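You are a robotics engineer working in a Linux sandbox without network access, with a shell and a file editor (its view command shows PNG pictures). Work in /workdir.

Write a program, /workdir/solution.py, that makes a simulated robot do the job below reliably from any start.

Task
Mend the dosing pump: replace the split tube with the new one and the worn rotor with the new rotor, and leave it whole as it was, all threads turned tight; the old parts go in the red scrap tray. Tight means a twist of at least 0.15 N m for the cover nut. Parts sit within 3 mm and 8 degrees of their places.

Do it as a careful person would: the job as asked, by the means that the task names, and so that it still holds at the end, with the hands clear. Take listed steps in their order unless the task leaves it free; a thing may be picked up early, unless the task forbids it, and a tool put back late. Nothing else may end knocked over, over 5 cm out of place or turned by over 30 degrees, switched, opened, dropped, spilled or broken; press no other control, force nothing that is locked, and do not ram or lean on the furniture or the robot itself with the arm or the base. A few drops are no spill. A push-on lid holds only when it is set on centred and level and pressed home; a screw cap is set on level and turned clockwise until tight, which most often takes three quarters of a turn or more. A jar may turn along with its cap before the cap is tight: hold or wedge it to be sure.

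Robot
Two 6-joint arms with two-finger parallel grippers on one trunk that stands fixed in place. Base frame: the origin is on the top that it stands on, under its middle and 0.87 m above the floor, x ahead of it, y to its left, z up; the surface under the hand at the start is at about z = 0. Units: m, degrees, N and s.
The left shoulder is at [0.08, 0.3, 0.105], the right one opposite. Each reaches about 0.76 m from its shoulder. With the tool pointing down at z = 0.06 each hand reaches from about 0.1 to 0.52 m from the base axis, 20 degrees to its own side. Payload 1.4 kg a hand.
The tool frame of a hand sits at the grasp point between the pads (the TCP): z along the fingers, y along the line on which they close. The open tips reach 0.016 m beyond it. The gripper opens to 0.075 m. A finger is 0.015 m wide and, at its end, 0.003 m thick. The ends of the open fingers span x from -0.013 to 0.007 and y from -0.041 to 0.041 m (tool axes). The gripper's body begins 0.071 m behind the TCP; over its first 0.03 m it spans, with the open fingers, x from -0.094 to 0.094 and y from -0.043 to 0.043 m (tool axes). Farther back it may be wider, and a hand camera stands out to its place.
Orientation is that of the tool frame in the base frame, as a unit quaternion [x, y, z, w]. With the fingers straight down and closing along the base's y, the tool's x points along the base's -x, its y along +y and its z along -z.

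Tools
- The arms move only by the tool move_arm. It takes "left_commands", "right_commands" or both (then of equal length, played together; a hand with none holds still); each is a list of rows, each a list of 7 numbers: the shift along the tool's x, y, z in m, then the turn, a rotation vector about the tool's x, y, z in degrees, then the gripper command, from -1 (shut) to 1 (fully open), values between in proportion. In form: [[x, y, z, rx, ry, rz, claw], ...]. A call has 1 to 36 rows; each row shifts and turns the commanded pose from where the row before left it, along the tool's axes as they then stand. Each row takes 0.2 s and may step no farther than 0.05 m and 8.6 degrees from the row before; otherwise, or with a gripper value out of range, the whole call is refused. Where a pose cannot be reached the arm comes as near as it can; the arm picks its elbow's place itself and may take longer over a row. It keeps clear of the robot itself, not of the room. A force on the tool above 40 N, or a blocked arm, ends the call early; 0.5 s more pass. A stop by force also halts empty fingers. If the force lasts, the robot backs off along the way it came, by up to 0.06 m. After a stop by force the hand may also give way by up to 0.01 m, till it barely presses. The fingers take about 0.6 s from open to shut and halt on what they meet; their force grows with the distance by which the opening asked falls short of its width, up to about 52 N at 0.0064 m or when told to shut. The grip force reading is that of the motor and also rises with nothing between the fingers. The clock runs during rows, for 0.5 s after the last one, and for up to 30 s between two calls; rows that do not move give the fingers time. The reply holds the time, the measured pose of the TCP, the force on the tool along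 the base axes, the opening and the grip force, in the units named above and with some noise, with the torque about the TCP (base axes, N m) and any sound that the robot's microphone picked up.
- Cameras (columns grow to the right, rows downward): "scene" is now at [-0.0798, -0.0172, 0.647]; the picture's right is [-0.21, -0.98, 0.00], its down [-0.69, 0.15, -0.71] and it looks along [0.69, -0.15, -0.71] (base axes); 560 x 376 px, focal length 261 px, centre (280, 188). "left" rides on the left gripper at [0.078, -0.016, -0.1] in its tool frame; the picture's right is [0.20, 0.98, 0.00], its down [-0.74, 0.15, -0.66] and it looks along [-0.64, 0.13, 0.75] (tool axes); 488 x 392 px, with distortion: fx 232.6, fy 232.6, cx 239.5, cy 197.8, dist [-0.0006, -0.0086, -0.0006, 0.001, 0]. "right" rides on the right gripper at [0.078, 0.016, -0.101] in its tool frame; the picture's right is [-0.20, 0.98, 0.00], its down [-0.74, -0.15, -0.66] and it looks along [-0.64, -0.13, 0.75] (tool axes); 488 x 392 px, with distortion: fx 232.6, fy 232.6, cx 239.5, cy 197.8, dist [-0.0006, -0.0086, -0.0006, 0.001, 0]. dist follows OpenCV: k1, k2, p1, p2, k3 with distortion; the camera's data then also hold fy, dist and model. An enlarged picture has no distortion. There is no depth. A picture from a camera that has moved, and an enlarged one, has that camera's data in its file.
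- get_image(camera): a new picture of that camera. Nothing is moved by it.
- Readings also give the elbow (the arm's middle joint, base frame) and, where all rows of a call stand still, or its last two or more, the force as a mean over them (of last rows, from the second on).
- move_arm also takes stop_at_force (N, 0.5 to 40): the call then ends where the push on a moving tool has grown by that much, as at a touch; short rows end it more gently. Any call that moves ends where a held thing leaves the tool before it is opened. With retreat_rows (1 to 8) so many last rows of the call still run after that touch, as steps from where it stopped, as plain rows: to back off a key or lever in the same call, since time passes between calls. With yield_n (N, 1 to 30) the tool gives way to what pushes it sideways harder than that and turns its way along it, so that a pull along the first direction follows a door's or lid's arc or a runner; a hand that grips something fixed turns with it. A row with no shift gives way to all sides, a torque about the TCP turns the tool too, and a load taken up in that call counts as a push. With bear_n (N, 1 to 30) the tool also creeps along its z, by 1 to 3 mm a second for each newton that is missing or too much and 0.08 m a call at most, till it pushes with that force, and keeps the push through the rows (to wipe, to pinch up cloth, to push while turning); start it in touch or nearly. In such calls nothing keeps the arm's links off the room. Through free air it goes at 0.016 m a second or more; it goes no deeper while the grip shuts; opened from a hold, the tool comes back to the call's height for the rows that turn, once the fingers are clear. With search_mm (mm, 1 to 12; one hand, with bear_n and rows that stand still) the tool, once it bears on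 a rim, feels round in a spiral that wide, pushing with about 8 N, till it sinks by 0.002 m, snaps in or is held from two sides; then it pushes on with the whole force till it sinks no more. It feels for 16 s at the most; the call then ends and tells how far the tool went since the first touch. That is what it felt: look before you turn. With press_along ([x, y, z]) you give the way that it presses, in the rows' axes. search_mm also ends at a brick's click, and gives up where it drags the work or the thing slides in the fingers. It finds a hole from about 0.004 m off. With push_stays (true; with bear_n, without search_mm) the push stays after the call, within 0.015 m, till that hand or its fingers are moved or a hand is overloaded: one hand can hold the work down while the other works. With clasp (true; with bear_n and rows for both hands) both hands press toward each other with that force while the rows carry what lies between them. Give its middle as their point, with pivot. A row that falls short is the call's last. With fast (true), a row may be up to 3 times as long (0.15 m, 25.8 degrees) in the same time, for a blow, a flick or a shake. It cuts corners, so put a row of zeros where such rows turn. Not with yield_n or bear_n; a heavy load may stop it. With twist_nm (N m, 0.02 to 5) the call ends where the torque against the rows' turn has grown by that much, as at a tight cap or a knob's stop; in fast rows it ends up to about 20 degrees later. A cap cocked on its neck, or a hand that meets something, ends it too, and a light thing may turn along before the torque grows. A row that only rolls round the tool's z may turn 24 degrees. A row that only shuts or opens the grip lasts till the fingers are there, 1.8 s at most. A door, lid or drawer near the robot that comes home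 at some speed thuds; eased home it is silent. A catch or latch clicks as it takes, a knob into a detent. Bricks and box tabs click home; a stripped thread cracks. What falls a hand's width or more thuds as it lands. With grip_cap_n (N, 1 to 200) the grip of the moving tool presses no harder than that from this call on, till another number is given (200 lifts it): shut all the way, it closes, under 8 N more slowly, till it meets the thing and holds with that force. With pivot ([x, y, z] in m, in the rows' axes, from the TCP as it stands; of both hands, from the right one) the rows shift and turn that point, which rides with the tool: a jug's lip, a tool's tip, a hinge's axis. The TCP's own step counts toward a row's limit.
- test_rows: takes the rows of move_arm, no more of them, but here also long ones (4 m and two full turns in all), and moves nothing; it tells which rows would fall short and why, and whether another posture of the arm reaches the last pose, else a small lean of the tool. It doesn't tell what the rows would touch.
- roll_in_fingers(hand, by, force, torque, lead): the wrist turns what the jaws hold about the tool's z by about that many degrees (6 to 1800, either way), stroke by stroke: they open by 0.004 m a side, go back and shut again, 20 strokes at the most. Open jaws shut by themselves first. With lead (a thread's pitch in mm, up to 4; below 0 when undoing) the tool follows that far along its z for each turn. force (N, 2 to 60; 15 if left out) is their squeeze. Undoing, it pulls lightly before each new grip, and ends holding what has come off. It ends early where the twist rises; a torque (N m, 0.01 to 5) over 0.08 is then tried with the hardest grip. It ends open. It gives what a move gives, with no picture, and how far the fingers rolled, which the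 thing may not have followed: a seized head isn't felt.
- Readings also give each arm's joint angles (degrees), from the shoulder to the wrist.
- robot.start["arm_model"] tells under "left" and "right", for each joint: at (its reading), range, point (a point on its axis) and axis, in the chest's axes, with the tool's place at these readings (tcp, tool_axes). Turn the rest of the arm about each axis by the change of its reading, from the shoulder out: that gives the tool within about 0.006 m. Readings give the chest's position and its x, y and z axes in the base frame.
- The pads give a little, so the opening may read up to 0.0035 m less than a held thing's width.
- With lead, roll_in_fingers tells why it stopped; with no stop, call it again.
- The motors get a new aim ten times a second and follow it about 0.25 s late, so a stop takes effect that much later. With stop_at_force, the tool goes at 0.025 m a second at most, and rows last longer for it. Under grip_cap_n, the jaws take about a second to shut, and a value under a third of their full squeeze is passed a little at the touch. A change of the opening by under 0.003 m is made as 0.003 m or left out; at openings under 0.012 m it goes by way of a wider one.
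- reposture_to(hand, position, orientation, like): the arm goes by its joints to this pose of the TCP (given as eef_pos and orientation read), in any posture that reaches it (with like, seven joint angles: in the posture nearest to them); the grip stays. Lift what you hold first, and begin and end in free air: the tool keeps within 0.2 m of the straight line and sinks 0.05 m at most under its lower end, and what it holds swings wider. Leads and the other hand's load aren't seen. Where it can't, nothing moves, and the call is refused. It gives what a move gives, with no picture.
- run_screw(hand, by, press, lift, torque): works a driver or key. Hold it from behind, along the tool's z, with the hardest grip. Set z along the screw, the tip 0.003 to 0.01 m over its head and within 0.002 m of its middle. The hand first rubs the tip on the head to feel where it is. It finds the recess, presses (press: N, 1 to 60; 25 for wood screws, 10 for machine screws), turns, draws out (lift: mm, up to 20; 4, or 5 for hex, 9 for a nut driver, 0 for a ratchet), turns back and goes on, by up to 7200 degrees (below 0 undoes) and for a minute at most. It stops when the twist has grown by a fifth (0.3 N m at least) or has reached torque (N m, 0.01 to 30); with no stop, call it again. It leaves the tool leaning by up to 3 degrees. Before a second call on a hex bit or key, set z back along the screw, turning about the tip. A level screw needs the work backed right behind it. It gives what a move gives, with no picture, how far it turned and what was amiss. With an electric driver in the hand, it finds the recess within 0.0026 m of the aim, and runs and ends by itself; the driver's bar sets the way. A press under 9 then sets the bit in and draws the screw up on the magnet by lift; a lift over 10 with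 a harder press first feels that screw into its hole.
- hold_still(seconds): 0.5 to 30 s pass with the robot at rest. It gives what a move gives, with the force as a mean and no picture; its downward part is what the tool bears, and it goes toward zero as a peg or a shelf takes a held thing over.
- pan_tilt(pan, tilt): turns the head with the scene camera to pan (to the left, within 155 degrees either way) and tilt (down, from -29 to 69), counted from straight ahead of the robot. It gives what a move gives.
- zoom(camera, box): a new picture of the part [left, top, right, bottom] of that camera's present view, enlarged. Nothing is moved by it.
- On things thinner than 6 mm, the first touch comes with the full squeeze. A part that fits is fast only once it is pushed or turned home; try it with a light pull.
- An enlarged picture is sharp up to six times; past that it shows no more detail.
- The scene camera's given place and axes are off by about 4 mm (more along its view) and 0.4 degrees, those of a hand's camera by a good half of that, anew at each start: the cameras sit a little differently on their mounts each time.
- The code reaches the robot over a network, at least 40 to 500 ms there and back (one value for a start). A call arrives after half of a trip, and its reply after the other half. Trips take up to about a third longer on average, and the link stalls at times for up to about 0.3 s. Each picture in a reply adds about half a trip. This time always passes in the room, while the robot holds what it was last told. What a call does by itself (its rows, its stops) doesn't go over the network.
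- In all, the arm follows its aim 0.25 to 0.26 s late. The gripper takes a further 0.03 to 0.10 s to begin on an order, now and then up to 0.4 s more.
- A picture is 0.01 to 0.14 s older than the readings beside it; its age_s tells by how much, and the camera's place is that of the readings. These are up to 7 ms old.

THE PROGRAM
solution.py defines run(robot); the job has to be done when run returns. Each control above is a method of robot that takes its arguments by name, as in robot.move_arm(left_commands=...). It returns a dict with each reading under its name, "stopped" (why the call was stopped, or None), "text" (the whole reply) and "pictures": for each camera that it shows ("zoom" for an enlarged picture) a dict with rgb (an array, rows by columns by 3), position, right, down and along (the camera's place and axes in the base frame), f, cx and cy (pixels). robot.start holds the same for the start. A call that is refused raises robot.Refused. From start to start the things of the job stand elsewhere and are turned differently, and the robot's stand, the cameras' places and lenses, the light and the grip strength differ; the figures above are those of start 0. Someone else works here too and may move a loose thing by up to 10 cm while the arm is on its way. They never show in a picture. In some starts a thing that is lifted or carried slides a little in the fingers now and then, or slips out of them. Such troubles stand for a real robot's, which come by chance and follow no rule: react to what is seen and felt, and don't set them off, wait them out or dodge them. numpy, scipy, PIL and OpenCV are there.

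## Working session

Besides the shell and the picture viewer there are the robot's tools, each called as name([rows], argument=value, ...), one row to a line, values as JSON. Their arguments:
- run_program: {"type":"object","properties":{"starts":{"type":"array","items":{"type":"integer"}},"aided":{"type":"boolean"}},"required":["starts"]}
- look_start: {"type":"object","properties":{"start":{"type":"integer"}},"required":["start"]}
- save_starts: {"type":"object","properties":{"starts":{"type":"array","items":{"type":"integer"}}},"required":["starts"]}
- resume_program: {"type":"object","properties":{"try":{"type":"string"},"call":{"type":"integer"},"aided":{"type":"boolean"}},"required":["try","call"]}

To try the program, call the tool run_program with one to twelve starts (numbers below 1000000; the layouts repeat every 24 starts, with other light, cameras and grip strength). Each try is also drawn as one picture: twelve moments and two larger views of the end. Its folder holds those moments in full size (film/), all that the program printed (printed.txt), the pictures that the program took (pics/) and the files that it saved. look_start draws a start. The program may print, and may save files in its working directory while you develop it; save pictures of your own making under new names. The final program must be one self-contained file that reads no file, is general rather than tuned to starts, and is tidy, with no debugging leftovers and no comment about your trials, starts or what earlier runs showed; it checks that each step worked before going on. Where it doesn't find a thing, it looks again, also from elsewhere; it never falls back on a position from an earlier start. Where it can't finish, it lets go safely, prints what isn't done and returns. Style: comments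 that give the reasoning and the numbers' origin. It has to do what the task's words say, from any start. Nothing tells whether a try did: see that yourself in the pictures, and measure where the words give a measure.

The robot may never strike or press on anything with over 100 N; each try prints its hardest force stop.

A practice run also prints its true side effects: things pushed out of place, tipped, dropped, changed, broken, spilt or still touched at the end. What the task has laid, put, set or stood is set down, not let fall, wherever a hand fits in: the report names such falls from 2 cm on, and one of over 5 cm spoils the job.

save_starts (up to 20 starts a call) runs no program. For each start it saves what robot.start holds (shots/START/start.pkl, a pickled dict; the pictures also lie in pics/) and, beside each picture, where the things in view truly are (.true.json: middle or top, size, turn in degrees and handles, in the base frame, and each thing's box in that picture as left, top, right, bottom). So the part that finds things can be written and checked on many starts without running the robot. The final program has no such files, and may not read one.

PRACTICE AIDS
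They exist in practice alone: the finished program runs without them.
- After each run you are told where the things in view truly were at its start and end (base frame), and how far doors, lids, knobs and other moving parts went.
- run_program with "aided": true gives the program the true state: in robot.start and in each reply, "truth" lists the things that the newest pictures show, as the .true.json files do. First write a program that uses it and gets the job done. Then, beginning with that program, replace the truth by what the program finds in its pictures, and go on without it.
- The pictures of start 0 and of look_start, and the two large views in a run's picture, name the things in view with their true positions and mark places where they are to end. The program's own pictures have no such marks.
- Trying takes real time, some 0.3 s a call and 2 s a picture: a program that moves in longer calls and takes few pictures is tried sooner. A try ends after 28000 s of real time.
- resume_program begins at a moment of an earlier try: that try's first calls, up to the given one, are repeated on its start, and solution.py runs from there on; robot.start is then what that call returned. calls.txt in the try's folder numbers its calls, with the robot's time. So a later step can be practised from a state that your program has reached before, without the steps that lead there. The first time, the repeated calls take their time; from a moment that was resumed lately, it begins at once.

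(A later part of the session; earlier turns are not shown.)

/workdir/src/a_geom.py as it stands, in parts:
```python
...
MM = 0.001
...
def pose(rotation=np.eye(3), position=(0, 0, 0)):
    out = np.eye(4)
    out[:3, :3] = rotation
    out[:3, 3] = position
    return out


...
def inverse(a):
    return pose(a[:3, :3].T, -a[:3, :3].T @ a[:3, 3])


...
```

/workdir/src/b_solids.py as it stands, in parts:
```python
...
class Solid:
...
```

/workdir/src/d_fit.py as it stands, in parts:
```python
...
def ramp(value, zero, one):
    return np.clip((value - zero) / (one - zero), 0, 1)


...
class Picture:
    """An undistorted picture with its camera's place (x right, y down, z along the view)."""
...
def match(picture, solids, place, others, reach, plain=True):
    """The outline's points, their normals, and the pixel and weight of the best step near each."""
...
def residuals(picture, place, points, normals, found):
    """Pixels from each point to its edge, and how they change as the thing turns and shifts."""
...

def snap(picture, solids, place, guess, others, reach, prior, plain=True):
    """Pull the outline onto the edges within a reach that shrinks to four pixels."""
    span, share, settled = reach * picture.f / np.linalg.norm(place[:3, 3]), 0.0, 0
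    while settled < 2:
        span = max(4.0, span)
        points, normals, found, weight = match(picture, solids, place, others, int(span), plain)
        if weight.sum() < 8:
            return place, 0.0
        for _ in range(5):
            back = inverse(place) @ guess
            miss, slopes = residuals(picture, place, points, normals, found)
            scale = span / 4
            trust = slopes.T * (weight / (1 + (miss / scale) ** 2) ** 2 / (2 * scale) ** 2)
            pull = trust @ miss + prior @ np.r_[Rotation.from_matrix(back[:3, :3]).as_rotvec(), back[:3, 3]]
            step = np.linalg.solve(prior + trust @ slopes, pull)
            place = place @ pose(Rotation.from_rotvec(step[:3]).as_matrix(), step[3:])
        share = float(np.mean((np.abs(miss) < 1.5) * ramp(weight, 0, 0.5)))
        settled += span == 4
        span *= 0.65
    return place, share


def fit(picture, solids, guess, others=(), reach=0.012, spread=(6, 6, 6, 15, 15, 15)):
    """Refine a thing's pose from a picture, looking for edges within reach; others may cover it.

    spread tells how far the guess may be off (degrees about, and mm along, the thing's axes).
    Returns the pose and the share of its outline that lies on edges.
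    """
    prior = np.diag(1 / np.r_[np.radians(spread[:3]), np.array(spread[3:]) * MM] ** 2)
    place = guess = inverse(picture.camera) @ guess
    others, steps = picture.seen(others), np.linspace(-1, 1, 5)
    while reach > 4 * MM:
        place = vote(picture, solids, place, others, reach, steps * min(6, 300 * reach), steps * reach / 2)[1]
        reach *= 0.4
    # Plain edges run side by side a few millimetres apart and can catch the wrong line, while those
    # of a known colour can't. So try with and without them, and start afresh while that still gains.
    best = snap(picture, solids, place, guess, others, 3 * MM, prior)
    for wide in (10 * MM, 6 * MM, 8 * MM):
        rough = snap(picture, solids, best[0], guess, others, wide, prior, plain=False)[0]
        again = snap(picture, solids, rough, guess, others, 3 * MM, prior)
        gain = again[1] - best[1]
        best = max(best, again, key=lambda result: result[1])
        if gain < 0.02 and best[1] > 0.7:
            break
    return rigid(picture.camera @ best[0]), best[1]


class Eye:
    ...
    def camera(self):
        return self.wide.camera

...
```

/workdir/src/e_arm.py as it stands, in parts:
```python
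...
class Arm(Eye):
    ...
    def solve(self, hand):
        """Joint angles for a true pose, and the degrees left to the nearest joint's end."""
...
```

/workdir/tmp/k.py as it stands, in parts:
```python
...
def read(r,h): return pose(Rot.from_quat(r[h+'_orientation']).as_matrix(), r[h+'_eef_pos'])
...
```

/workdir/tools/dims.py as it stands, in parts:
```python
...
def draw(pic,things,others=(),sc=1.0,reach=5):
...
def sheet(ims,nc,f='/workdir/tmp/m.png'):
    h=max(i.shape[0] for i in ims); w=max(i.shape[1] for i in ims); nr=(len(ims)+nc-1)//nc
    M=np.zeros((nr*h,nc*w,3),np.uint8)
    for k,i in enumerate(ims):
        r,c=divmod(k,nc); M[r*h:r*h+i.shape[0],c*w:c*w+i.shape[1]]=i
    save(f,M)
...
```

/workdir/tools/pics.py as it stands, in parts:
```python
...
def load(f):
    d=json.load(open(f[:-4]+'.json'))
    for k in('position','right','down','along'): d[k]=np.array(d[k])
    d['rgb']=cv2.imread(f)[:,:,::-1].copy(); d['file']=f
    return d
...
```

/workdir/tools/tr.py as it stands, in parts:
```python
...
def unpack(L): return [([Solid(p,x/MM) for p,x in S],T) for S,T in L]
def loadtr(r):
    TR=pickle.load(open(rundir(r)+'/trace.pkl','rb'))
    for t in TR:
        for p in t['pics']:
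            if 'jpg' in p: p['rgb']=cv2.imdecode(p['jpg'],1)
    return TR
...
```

View /workdir/runs/014_start8/film.png

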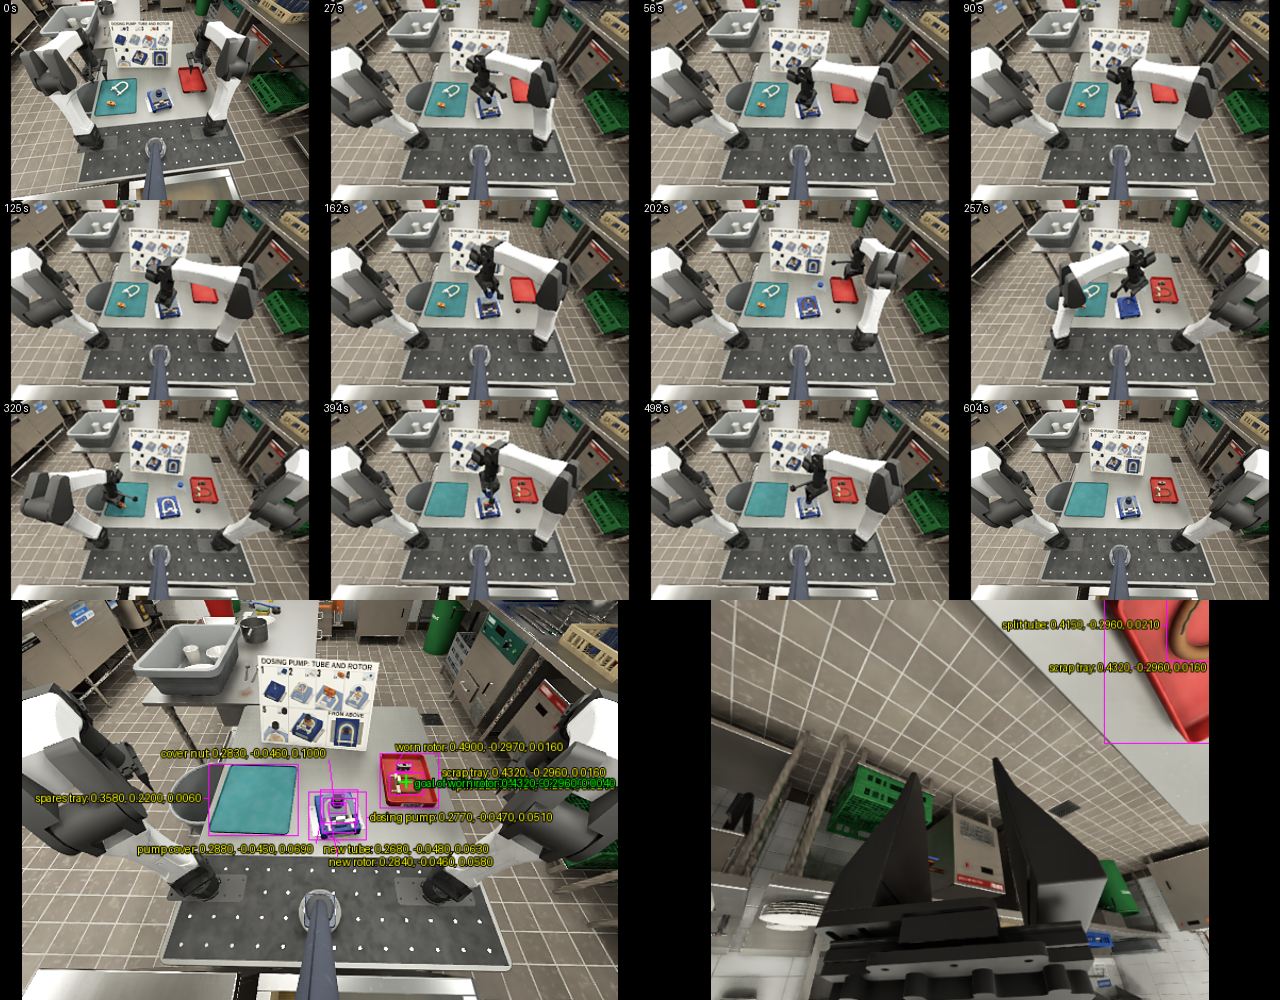

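```bash
cd /workdir && head -3 runs/014_start8/calls.txt | cut -c1-200; tail -12 runs/014_start8/calls.txt | cut -c1-200; python3 - <<'P'
import pickle
L=pickle.load(open('runs/014_start8/log.pkl','rb'))
for i in (245,246): print(L[i][0],{k:v for k,v in L[i][1].items() if 'commands' not in k}); print(L[i][2]['text'])
P
```

```text
1 1.2 s pan_tilt
2 1.3 s get_image
3 3.6 s move_arm
398 580.2 s move_arm
399 581.8 s move_arm
400 588.0 s move_arm
401 591.0 s move_arm
402 591.1 s zoom
403 592.8 s move_arm
404 594.8 s move_arm
405 595.8 s move_arm
406 596.8 s move_arm
407 596.9 s zoom
408 603.2 s move_arm
409 604.0 s move_arm
move_arm {}
time: 592.8
left_eef_pos: [0.256, 0.4636, 0.1633]
left_orientation: [-0.295, 0.951, 0.024, 0.094]
left_ft_force: [0.5, 0.0, -0.5]
left_mean force: [-0.14, 0.03, 0.23]
left_wrist_torque: [0.02, 0.01, 0.0]
left_width: 0.0354
left_finger_force: 0.1
left_joint angles: [-40.0, -3.6, 0.0, 98.5, 74.2, 88.3, -5.4]
left_elbow: [0.0629, 0.3019, 0.3691]
right_eef_pos: [0.2884, -0.0507, 0.1099]
right_orientation: [0.981, -0.195, -0.018, 0.015]
right_ft_force: [-0.8, 0.1, 1.3]
right_mean force: [0.51, 0.65, 0.16]
right_wrist_torque: [0.12, -0.13, 0.0]
right_width: 0.028
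right_finger_force: 58.6
right_joint angles: [54.2, 14.1, 0.0, 91.9, 76.5, 88.8, -103.4]
right_elbow: [0.1089, -0.232, 0.3609]
right joints allow a turn about the tool's z of: [230.0, -10.0]
chest position: [-0.0, 0.0001, 0.105]
chest axes: [[1.0, 0.0, 0.0], [0.0, 1.0, 0.0], [0.0, 0.0, 1.0]]
head pan, tilt: [0.9, 55.2]
move_arm {'twist_nm': 0.3}
time: 594.8
left_eef_pos: [0.2561, 0.4635, 0.1633]
left_orientation: [-0.295, 0.951, 0.024, 0.094]
left_ft_force: [0.3, -0.7, 0.7]
left_wrist_torque: [-0.04, 0.03, -0.03]
left_width: 0.0354
left_finger_force: 0.0
left_joint angles: [-40.0, -3.6, 0.0, 98.5, 74.2, 88.3, -5.4]
left_elbow: [0.0629, 0.3019, 0.3691]
right_eef_pos: [0.2894, -0.0515, 0.1107]
right_orientation: [0.908, -0.418, -0.012, 0.018]
right_ft_force: [-0.8, 0.2, -0.7]
right_wrist_torque: [0.13, -0.49, -0.01]
right_width: 0.028
right_finger_force: 59.1
right_joint angles: [54.1, 18.4, 0.0, 86.3, 77.6, 89.0, -76.5]
right_elbow: [0.1211, -0.2161, 0.3549]
right joints allow a turn about the tool's z of: [200.0, -40.0]
chest position: [-0.0, 0.0001, 0.105]
chest axes: [[1.0, 0.0, 0.0], [0.0, 1.0, 0.0], [0.0, 0.0, 1.0]]
head pan, tilt: [0.9, 55.2]
stopped in row 6 (right hand): the torque grew by the amount asked; the commanded pose is now the measured one
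```

```bash
cd /workdir && cat > solution.py <<'P'
import numpy as np
def run(robot):
    def show(r,tag):
        t={x['name']:x for x in r.get('truth',[])}
        print(tag, r['time'], r['right_joint angles'][-1], r['right_wrist_torque'], r['right_ft_force'], r['stopped'], [(t[n]['centre'],t[n]['yaw']) for n in ('cover nut','dosing pump') if n in t])
    show(robot.start,'start')
    for k in range(10):
        r=robot.move_arm(right_commands=[[0,0,0,0,0,1.5,-1],[0,0,0,0,0,0,-1],[0,0,0,0,0,0,-1]])
        show(r,k)
        if abs(r['right_wrist_torque'][2])>0.9: break
    for k in range(5):
        r=robot.move_arm(right_commands=[[0,0,0,0,0,-1.5,-1],[0,0,0,0,0,0,-1],[0,0,0,0,0,0,-1]])
        show(r,-k)
P
```

```text
(no output)
```

resume_program(try="014_start8", call=404, aided=true)

```text
start 8: the program ran to its end; ended at 613 s after 15 calls; force stops 0; side effects: pump knob is still touched; picture: runs/015_start8/film.png
truly, at the start (base frame, m): dosing pump middle [0.279, -0.047, 0.051], turned -79.0 degrees; new tube middle [0.417, 0.203, 0.021], turned -135.0 degrees; new rotor middle [0.291, 0.249, 0.016], turned -109.0 degrees; pump cover middle [0.289, -0.045, 0.069], turned -79.0 degrees; cover nut middle [0.285, -0.046, 0.1], turned -79.0 degrees; split tube middle [0.269, -0.049, 0.063], turned -79.0 degrees; worn rotor middle [0.285, -0.046, 0.058], turned -79.0 degrees; red scrap tray top [0.432, -0.296, 0.004], turned -91.0 degrees; scrap tray middle [0.432, -0.296, 0.016], turned -91.0 degrees; spares tray middle [0.358, 0.22, 0.006], turned -91.0 degrees; pump leaflet middle [0.7, 0.027, 0.133], turned -96.0 degrees
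truly, at the end (base frame, m): dosing pump middle [0.277, -0.046, 0.051], turned -80.0 degrees; new tube middle [0.267, -0.048, 0.063], turned -80.0 degrees; new rotor middle [0.283, -0.046, 0.058], turned 100.0 degrees; pump cover middle [0.288, -0.045, 0.069], turned -80.0 degrees; cover nut middle [0.283, -0.045, 0.1], turned -23.0 degrees; split tube middle [0.415, -0.296, 0.021], turned 178.0 degrees; red scrap tray top [0.432, -0.296, 0.004], turned -91.0 degrees; spares tray middle [0.358, 0.22, 0.006], turned -91.0 degrees; scrap tray middle [0.432, -0.296, 0.016], turned -91.0 degrees; pump leaflet middle [0.7, 0.027, 0.133], turned -96.0 degrees
start 594.8 -76.5 [0.16, -0.5, 0.0] [-1.3, -0.3, -0.1] stopped in row 6 (right hand): the torque grew by the amount asked; the commanded pose is now the measured one [([0.283, -0.046, 0.1], -12.0), ([0.277, -0.047, 0.051], -80.0)]
0 596.0 -76.3 [0.39, -0.59, 0.14] [-2.5, -0.5, -0.2] None [([0.283, -0.045, 0.1], -12.0), ([0.277, -0.047, 0.051], -80.0)]
1 597.2 -75.9 [0.21, -0.55, 0.25] [-1.8, -1.8, -0.5] None [([0.283, -0.045, 0.1], -13.0), ([0.277, -0.047, 0.051], -80.0)]
2 598.4 -74.7 [0.13, -0.57, 0.29] [-1.1, -2.0, 0.8] None [([0.283, -0.045, 0.1], -14.0), ([0.277, -0.047, 0.051], -80.0)]
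3 599.6 -73.3 [0.11, -0.54, 0.35] [-2.8, -1.9, 0.4] None [([0.284, -0.045, 0.1], -15.0), ([0.277, -0.047, 0.051], -80.0)]
4 600.8 -71.9 [-0.19, -0.2, 0.28] [-1.1, -1.4, 0.0] None [([0.283, -0.045, 0.1], -17.0), ([0.277, -0.047, 0.051], -80.0)]
5 602.0 -70.9 [-0.11, 0.3, 0.24] [-0.1, -0.8, 1.1] None [([0.283, -0.045, 0.1], -18.0), ([0.277, -0.047, 0.051], -80.0)]
6 603.2 -69.5 [0.12, -0.41, 0.44] [-3.0, -2.1, 0.2] None [([0.283, -0.045, 0.1], -19.0), ([0.277, -0.047, 0.051], -80.0)]
7 604.4 -68.8 [-0.13, 0.4, 0.38] [0.6, 0.2, 1.7] None [([0.283, -0.045, 0.1], -20.0), ([0.277, -0.047, 0.051], -80.0)]
8 605.6 -68.0 [-0.21, 0.04, 0.48] [0.2, -0.9, 0.2] None [([0.283, -0.045, 0.1], -21.0), ([0.277, -0.047, 0.051], -80.0)]
9 606.8 -65.8 [0.29, -0.52, 0.53] [-2.1, -2.5, 0.3] None [([0.283, -0.045, 0.1], -23.0), ([0.277, -0.046, 0.051], -80.0)]
0 608.0 -65.8 [0.25, -0.24, 0.3] [0.3, 0.1, 0.6] None [([0.283, -0.045, 0.1], -23.0), ([0.277, -0.046, 0.051], -80.0)]
-1 609.2 -65.9 [0.13, -0.52, 0.16] [-0.6, 0.7, 0.7] None [([0.283, -0.045, 0.1], -23.0), ([0.277, -0.046, 0.051], -80.0)]
-2 610.5 -66.1 [0.07, -0.55, -0.03] [-2.7, 0.0, 1.2] None [([0.283, -0.045, 0.1], -23.0), ([0.277, -0.046, 0.051], -80.0)]
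-3 611.7 -66.5 [-0.02, -0.26, -0.22] [-0.5, 2.2, 1.4] None [([0.283, -0.045, 0.1], -23.0), ([0.277, -0.046, 0.051], -80.0)]
-4 612.9 -67.1 [0.22, -0.58, -0.31] [-1.8, 0.5, 1.9] None [([0.283, -0.045, 0.1], -23.0), ([0.277, -0.046, 0.051], -80.0)]
```

```bash
cd /workdir && cat > solution.py <<'P'
import numpy as np
def run(robot):
    def show(r,tag):
        t={x['name']:x for x in r.get('truth',[])}
        extra=[l for l in r['text'].split('\n') if not l.startswith(('time:','left_','right_','chest ','head pan','taken','stops so far','stopped')) and 'joints allow a turn' not in l and 'of its own' not in l]
        print(tag, r['right_joint angles'][-1], r['right_wrist_torque'][2], [t[n]['yaw'] for n in ('cover nut','dosing pump') if n in t],extra)
    for k in range(14):
        r=robot.move_arm(right_commands=[[0,0,0,0,0,3,-1],[0,0,0,0,0,0,-1],[0,0,0,0,0,0,-1]])
        show(r,k)
    for k in range(12):
        r=robot.move_arm(right_commands=[[0,0,0,0,0,-4,-1],[0,0,0,0,0,0,-1],[0,0,0,0,0,0,-1]])
        show(r,-k)
P
```

```text
(no output)
```

resume_program(try="014_start8", call=404, aided=true)

```text
start 8: the program ran to its end; ended at 626 s after 26 calls; force stops 0; side effects: pump knob is still touched; picture: runs/016_start8/film.png
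truly, at the start (base frame, m): dosing pump middle [0.279, -0.047, 0.051], turned -79.0 degrees; new tube middle [0.417, 0.203, 0.021], turned -135.0 degrees; new rotor middle [0.291, 0.249, 0.016], turned -109.0 degrees; pump cover middle [0.289, -0.045, 0.069], turned -79.0 degrees; cover nut middle [0.285, -0.046, 0.1], turned -79.0 degrees; split tube middle [0.269, -0.049, 0.063], turned -79.0 degrees; worn rotor middle [0.285, -0.046, 0.058], turned -79.0 degrees; red scrap tray top [0.432, -0.296, 0.004], turned -91.0 degrees; scrap tray middle [0.432, -0.296, 0.016], turned -91.0 degrees; spares tray middle [0.358, 0.22, 0.006], turned -91.0 degrees; pump leaflet middle [0.7, 0.027, 0.133], turned -96.0 degrees
truly, at the end (base frame, m): dosing pump middle [0.278, -0.044, 0.051], turned -85.0 degrees; new tube middle [0.268, -0.045, 0.063], turned -85.0 degrees; new rotor middle [0.284, -0.044, 0.058], turned 95.0 degrees; pump cover middle [0.289, -0.043, 0.069], turned -85.0 degrees; cover nut middle [0.284, -0.044, 0.1], turned -13.0 degrees; split tube middle [0.415, -0.296, 0.021], turned 178.0 degrees; red scrap tray top [0.432, -0.296, 0.004], turned -91.0 degrees; spares tray middle [0.358, 0.22, 0.006], turned -91.0 degrees; scrap tray middle [0.432, -0.296, 0.016], turned -91.0 degrees; pump leaflet middle [0.7, 0.027, 0.133], turned -96.0 degrees
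0 -75.8 0.24 [-13.0, -80.0] []
1 -73.4 0.33 [-15.0, -80.0] []
2 -71.1 0.26 [-17.0, -80.0] []
3 -67.9 0.43 [-21.0, -80.0] []
4 -65.7 0.51 [-23.0, -80.0] []
5 -63.8 0.58 [-25.0, -80.0] []
6 -60.6 0.63 [-28.0, -81.0] []
7 -58.8 0.73 [-30.0, -81.0] []
8 -56.4 0.62 [-32.0, -81.0] []
9 -53.3 0.57 [-35.0, -82.0] []
10 -51.2 0.75 [-38.0, -82.0] []
11 -48.4 0.73 [-40.0, -84.0] []
12 -45.3 0.69 [-43.0, -86.0] []
13 -43.1 0.84 [-46.0, -87.0] []
0 -43.2 0.35 [-46.0, -87.0] []
-1 -43.8 -0.12 [-46.0, -87.0] []
-2 -45.8 -0.42 [-46.0, -87.0] []
-3 -47.7 -0.68 [-46.0, -87.0] []
-4 -51.0 -0.79 [-44.0, -87.0] []
-5 -55.2 -0.62 [-40.0, -86.0] []
-6 -59.5 -0.51 [-35.0, -86.0] []
-7 -63.5 -0.64 [-31.0, -86.0] []
-8 -68.4 -0.47 [-26.0, -85.0] []
-9 -72.7 -0.31 [-22.0, -85.0] []
-10 -76.7 -0.31 [-18.0, -85.0] []
-11 -81.6 -0.18 [-13.0, -85.0] []
```

```bash
cd /workdir/tools && cat tr.py && python3 tr.py 14_8 1.0 3 46r 47r 48r 50r 48 50
```

```text
#!/usr/bin/env python3
"""tr.py run scale ncols ids... : draw traced fits (id or id:picture; suffix r = raw)"""
import sys,glob; sys.path.insert(0,'/workdir/tools')
from dims import *
def rundir(r): return sorted(glob.glob(f'/workdir/runs/{int(r.split("_")[0]):03d}_start{r.split("_")[1] if "_" in r else "*"}'))[0]
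def unpack(L): return [([Solid(p,x/MM) for p,x in S],T) for S,T in L]
def loadtr(r):
    TR=pickle.load(open(rundir(r)+'/trace.pkl','rb'))
    for t in TR:
        for p in t['pics']:
            if 'jpg' in p: p['rgb']=cv2.imdecode(p['jpg'],1)
    return TR
if __name__=='__main__':
    TR=loadtr(sys.argv[1]); sc=float(sys.argv[2]); ims=[]
    for a in sys.argv[4:]:
        raw=a.endswith('r'); a=a.rstrip('r'); t=TR[int(a.split(':')[0])]
        for k,p in enumerate(t['pics']):
            if ':' in a and k!=int(a.split(':')[1]): continue
            im=draw(Picture(p),[] if raw else unpack(t['things']),unpack(t['others']),sc)
            cv2.putText(im,a+' '+t['name'],(3,12),0,0.45,(255,255,0),1); ims.append(im)
    sheet(ims,int(sys.argv[3]))
```

View /workdir/tmp/m.png

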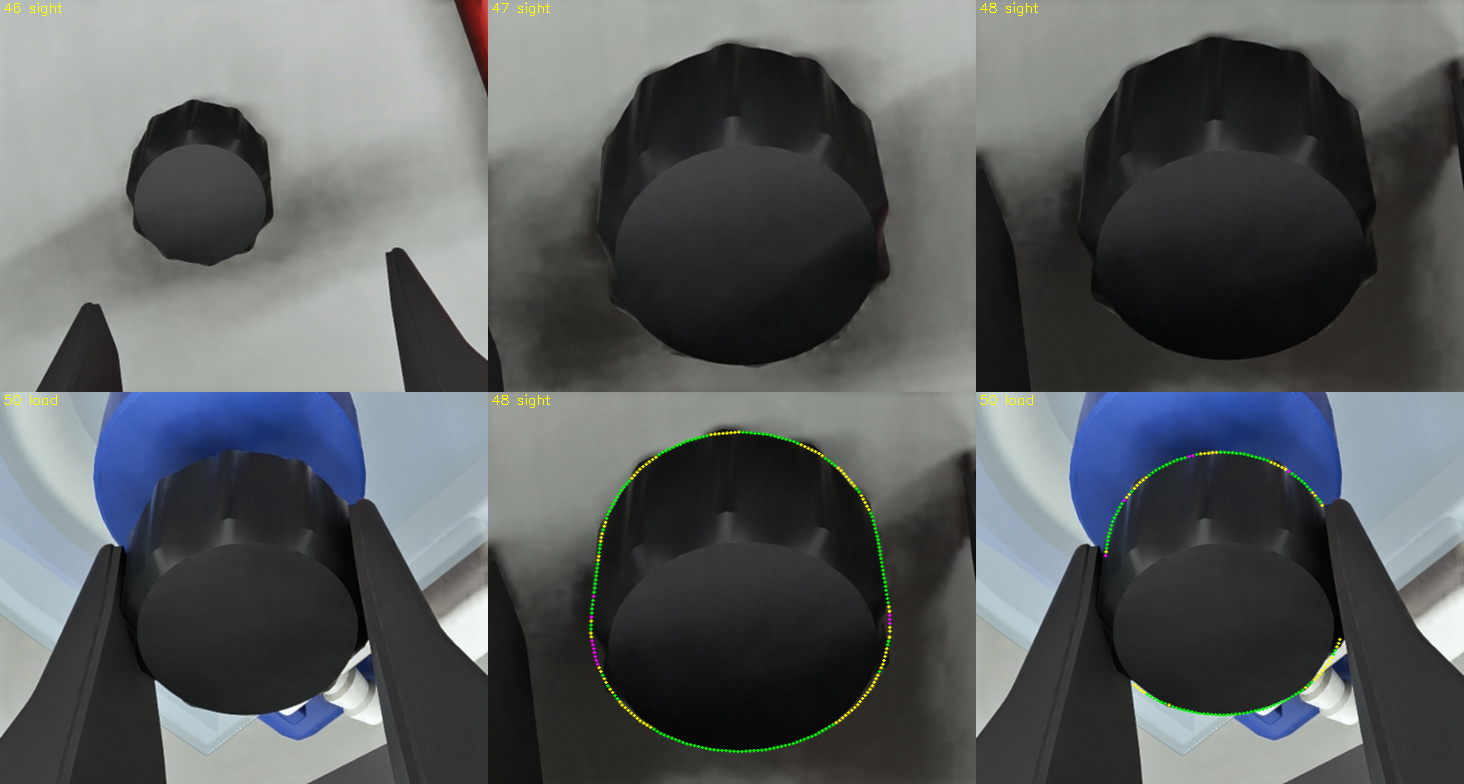

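```bash
cd /workdir && python3 - <<'P'
import re
s=open('src/d_fit.py').read()
old=s[s.index('def snap('):s.index('def fit(')]
new='''def snap(picture, solids, place, guess, others, reach, prior, plain=True):
    """Pull the outline onto the edges within a reach that shrinks to four pixels or 1 mm, the models' own error."""
    pixels = picture.f / np.linalg.norm(place[:3, 3])
    span, least, share, settled = reach * pixels, max(4.0, MM * pixels), 0.0, 0
    while settled < 2:
        span = max(least, span)
        points, normals, found, weight = match(picture, solids, place, others, int(span), plain)
        if weight.sum() < 8:
            return place, 0.0
        for _ in range(5):
            back = inverse(place) @ guess
            miss, slopes = residuals(picture, place, points, normals, found)
            scale = span / 4
            trust = slopes.T * (weight / (1 + (miss / scale) ** 2) ** 2 / (2 * scale) ** 2)
            pull = trust @ miss + prior @ np.r_[Rotation.from_matrix(back[:3, :3]).as_rotvec(), back[:3, 3]]
            step = np.linalg.solve(prior + trust @ slopes, pull)
            place = place @ pose(Rotation.from_rotvec(step[:3]).as_matrix(), step[3:])
        share = float(np.mean((np.abs(miss) < 0.375 * least) * ramp(weight, 0, 0.5)))
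        settled += span == least
        span *= 0.65
    return place, share


'''
open('src/d_fit.py','w').write(s.replace(old,new))
P
cat tools/dims.py | head -30; grep -h "cover nut" runs/013_start*/out.txt | grep "#" | cut -c1-100
```

```text
"""dimension fitting harness"""
import sys; sys.path.insert(0,'/workdir/tools')
from pics import *
for f in ('a_geom','b_solids','c_models','d_fit'): exec(open(f'/workdir/src/{f}.py').read())
np.set_printoptions(precision=3,suppress=True,linewidth=200)
def draw(pic,things,others=(),sc=1.0,reach=5):
    im=cv2.resize(pic.rgb.astype(np.uint8),None,fx=sc,fy=sc,interpolation=cv2.INTER_CUBIC)
    for k,(solids,place) in enumerate(things):
        oth=[t for j,t in enumerate(things) if j!=k]+list(others)
        P,N,F,W=match(pic,solids,place,oth,reach)
        if not len(P): continue
        fl=pic.pixels(moved(place,P)); ms=np.linalg.norm(F-fl,axis=1)
        for p,w,m in zip(fl*sc-0.5,W,ms):
            c=(0,255,0) if w>0.3 and m<1.5 else (255,255,0) if w>0.3 else (255,0,255)
            cv2.circle(im,(int(p[0]*8),int(p[1]*8)),8,c,-1,cv2.LINE_AA,3)
    return im
def sheet(ims,nc,f='/workdir/tmp/m.png'):
    h=max(i.shape[0] for i in ims); w=max(i.shape[1] for i in ims); nr=(len(ims)+nc-1)//nc
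    M=np.zeros((nr*h,nc*w,3),np.uint8)
    for k,i in enumerate(ims):
        r,c=divmod(k,nc); M[r*h:r*h+i.shape[0],c*w:c*w+i.shape[1]]=i
    save(f,M)
def err(pic,place,true):
    """how the camera truly lies against its reading, given the thing's true pose"""
    C=true@inverse(place); E=C@inverse(pic.camera)
    return np.r_[(C[:3,3]-pic.camera[:3,3])*1000,np.degrees(Rotation.from_matrix(E[:3,:3]).as_rotvec())].round(1)
[159|227] #15 load cover nut 0.87 [ 2.   1.1  2.5 -0.8  1.2  0. ]
[168|238] #16 sight cover nut 0.62 [-0.9  0.3 -0.  -0.   0.2 -4.5]
[129|185] #13 load cover nut 0.59 [ 0.9  1.   0.3 -0.3  0.2 -0. ]
[138|194] #14 sight cover nut 0.55 [-0.7 -1.8 -1.1 -0.1  0.1  1.5]
[424|500] #80 sight cover nut 0.65 [-5.8 -9.3 -0.3 -0.1  0.  -0.1]
[427|502] #81 sight cover nut 0.69 [-0.6  0.2 -1.9 -0.4  0.  -1.1]
[430|505] #82 sight cover nut 0.9 [ 1.8  0.4 -0.5 -0.3 -0.   0.2]
[447|523] #84 load cover nut 0.0 [-0.1 -0.1  0.1  0.  -0.   0. ]
[451|529] #86 load cover nut 0.0 [-0.2 -0.2  0.3 -0.  -0.   0. ]
[456|536] #88 load cover nut 0.0 [-0.7 -0.5  1.   0.  -0.   0. ]
```

```bash
cd /workdir/tools && cat > nutd.py <<'P'
from tr import *
cases=[('14_8',[46,47,48,50,52,54]),('13_1',[15,16]),('13_8',[13,14])]
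D=[]
for r,ids in cases:
    TR=loadtr(r)
    for i in ids:
        t=TR[i]; p=Picture(t['pics'][0]); p.blind=unpack(t['others']); D.append((p,p.camera@t['things'][0][1]))
def ring(r,z): return [(r*np.cos(a),r*np.sin(a),z) for a in np.radians(np.arange(0,360,10))]
def model(R,rt,ch,cb,H):
    return [Solid('black',ring(R-cb,0)+ring(R,cb)+ring(R,H-ch)+ring(rt,H-0.05)),Solid('lid',ring(rt,H-0.1)+ring(rt,H))]
def score(x): return [fit(p,model(*x),g,reach=0.003,spread=(2,2,2,3,3,3))[1] for p,g in D]
x=np.array([14.6,13,2.5,1.5,18.]); best=np.mean(score(x)); print(best)
for it in range(2):
    for k in range(5):
        for d in (0.3,-0.3):
            while True:
                y=x.copy(); y[k]+=d; s=np.mean(score(y))
                if s>best+1e-3: x,best=y,s
                else: break
    print(x,best)
print(np.array(score(x)))
ims=[]
for p,g in D[:8]:
    pl,sh=fit(p,model(*x),g,reach=0.003,spread=(2,2,2,3,3,3)); ims.append(draw(p,[(model(*x),inverse(p.camera)@pl)],p.blind,0.8))
sheet(ims,4)
P
time python3 nutd.py
```

```text
0.8204340815544129
[14.6 13.   2.5  1.5 18. ] 0.8204340815544129
[14.6 13.   2.5  1.5 18. ] 0.8204340815544129
[0.745 0.807 0.814 0.869 0.88  0.818 0.943 0.792 0.799 0.737]
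real	0m31.169s
user	0m30.909s
sys	0m0.142s
```

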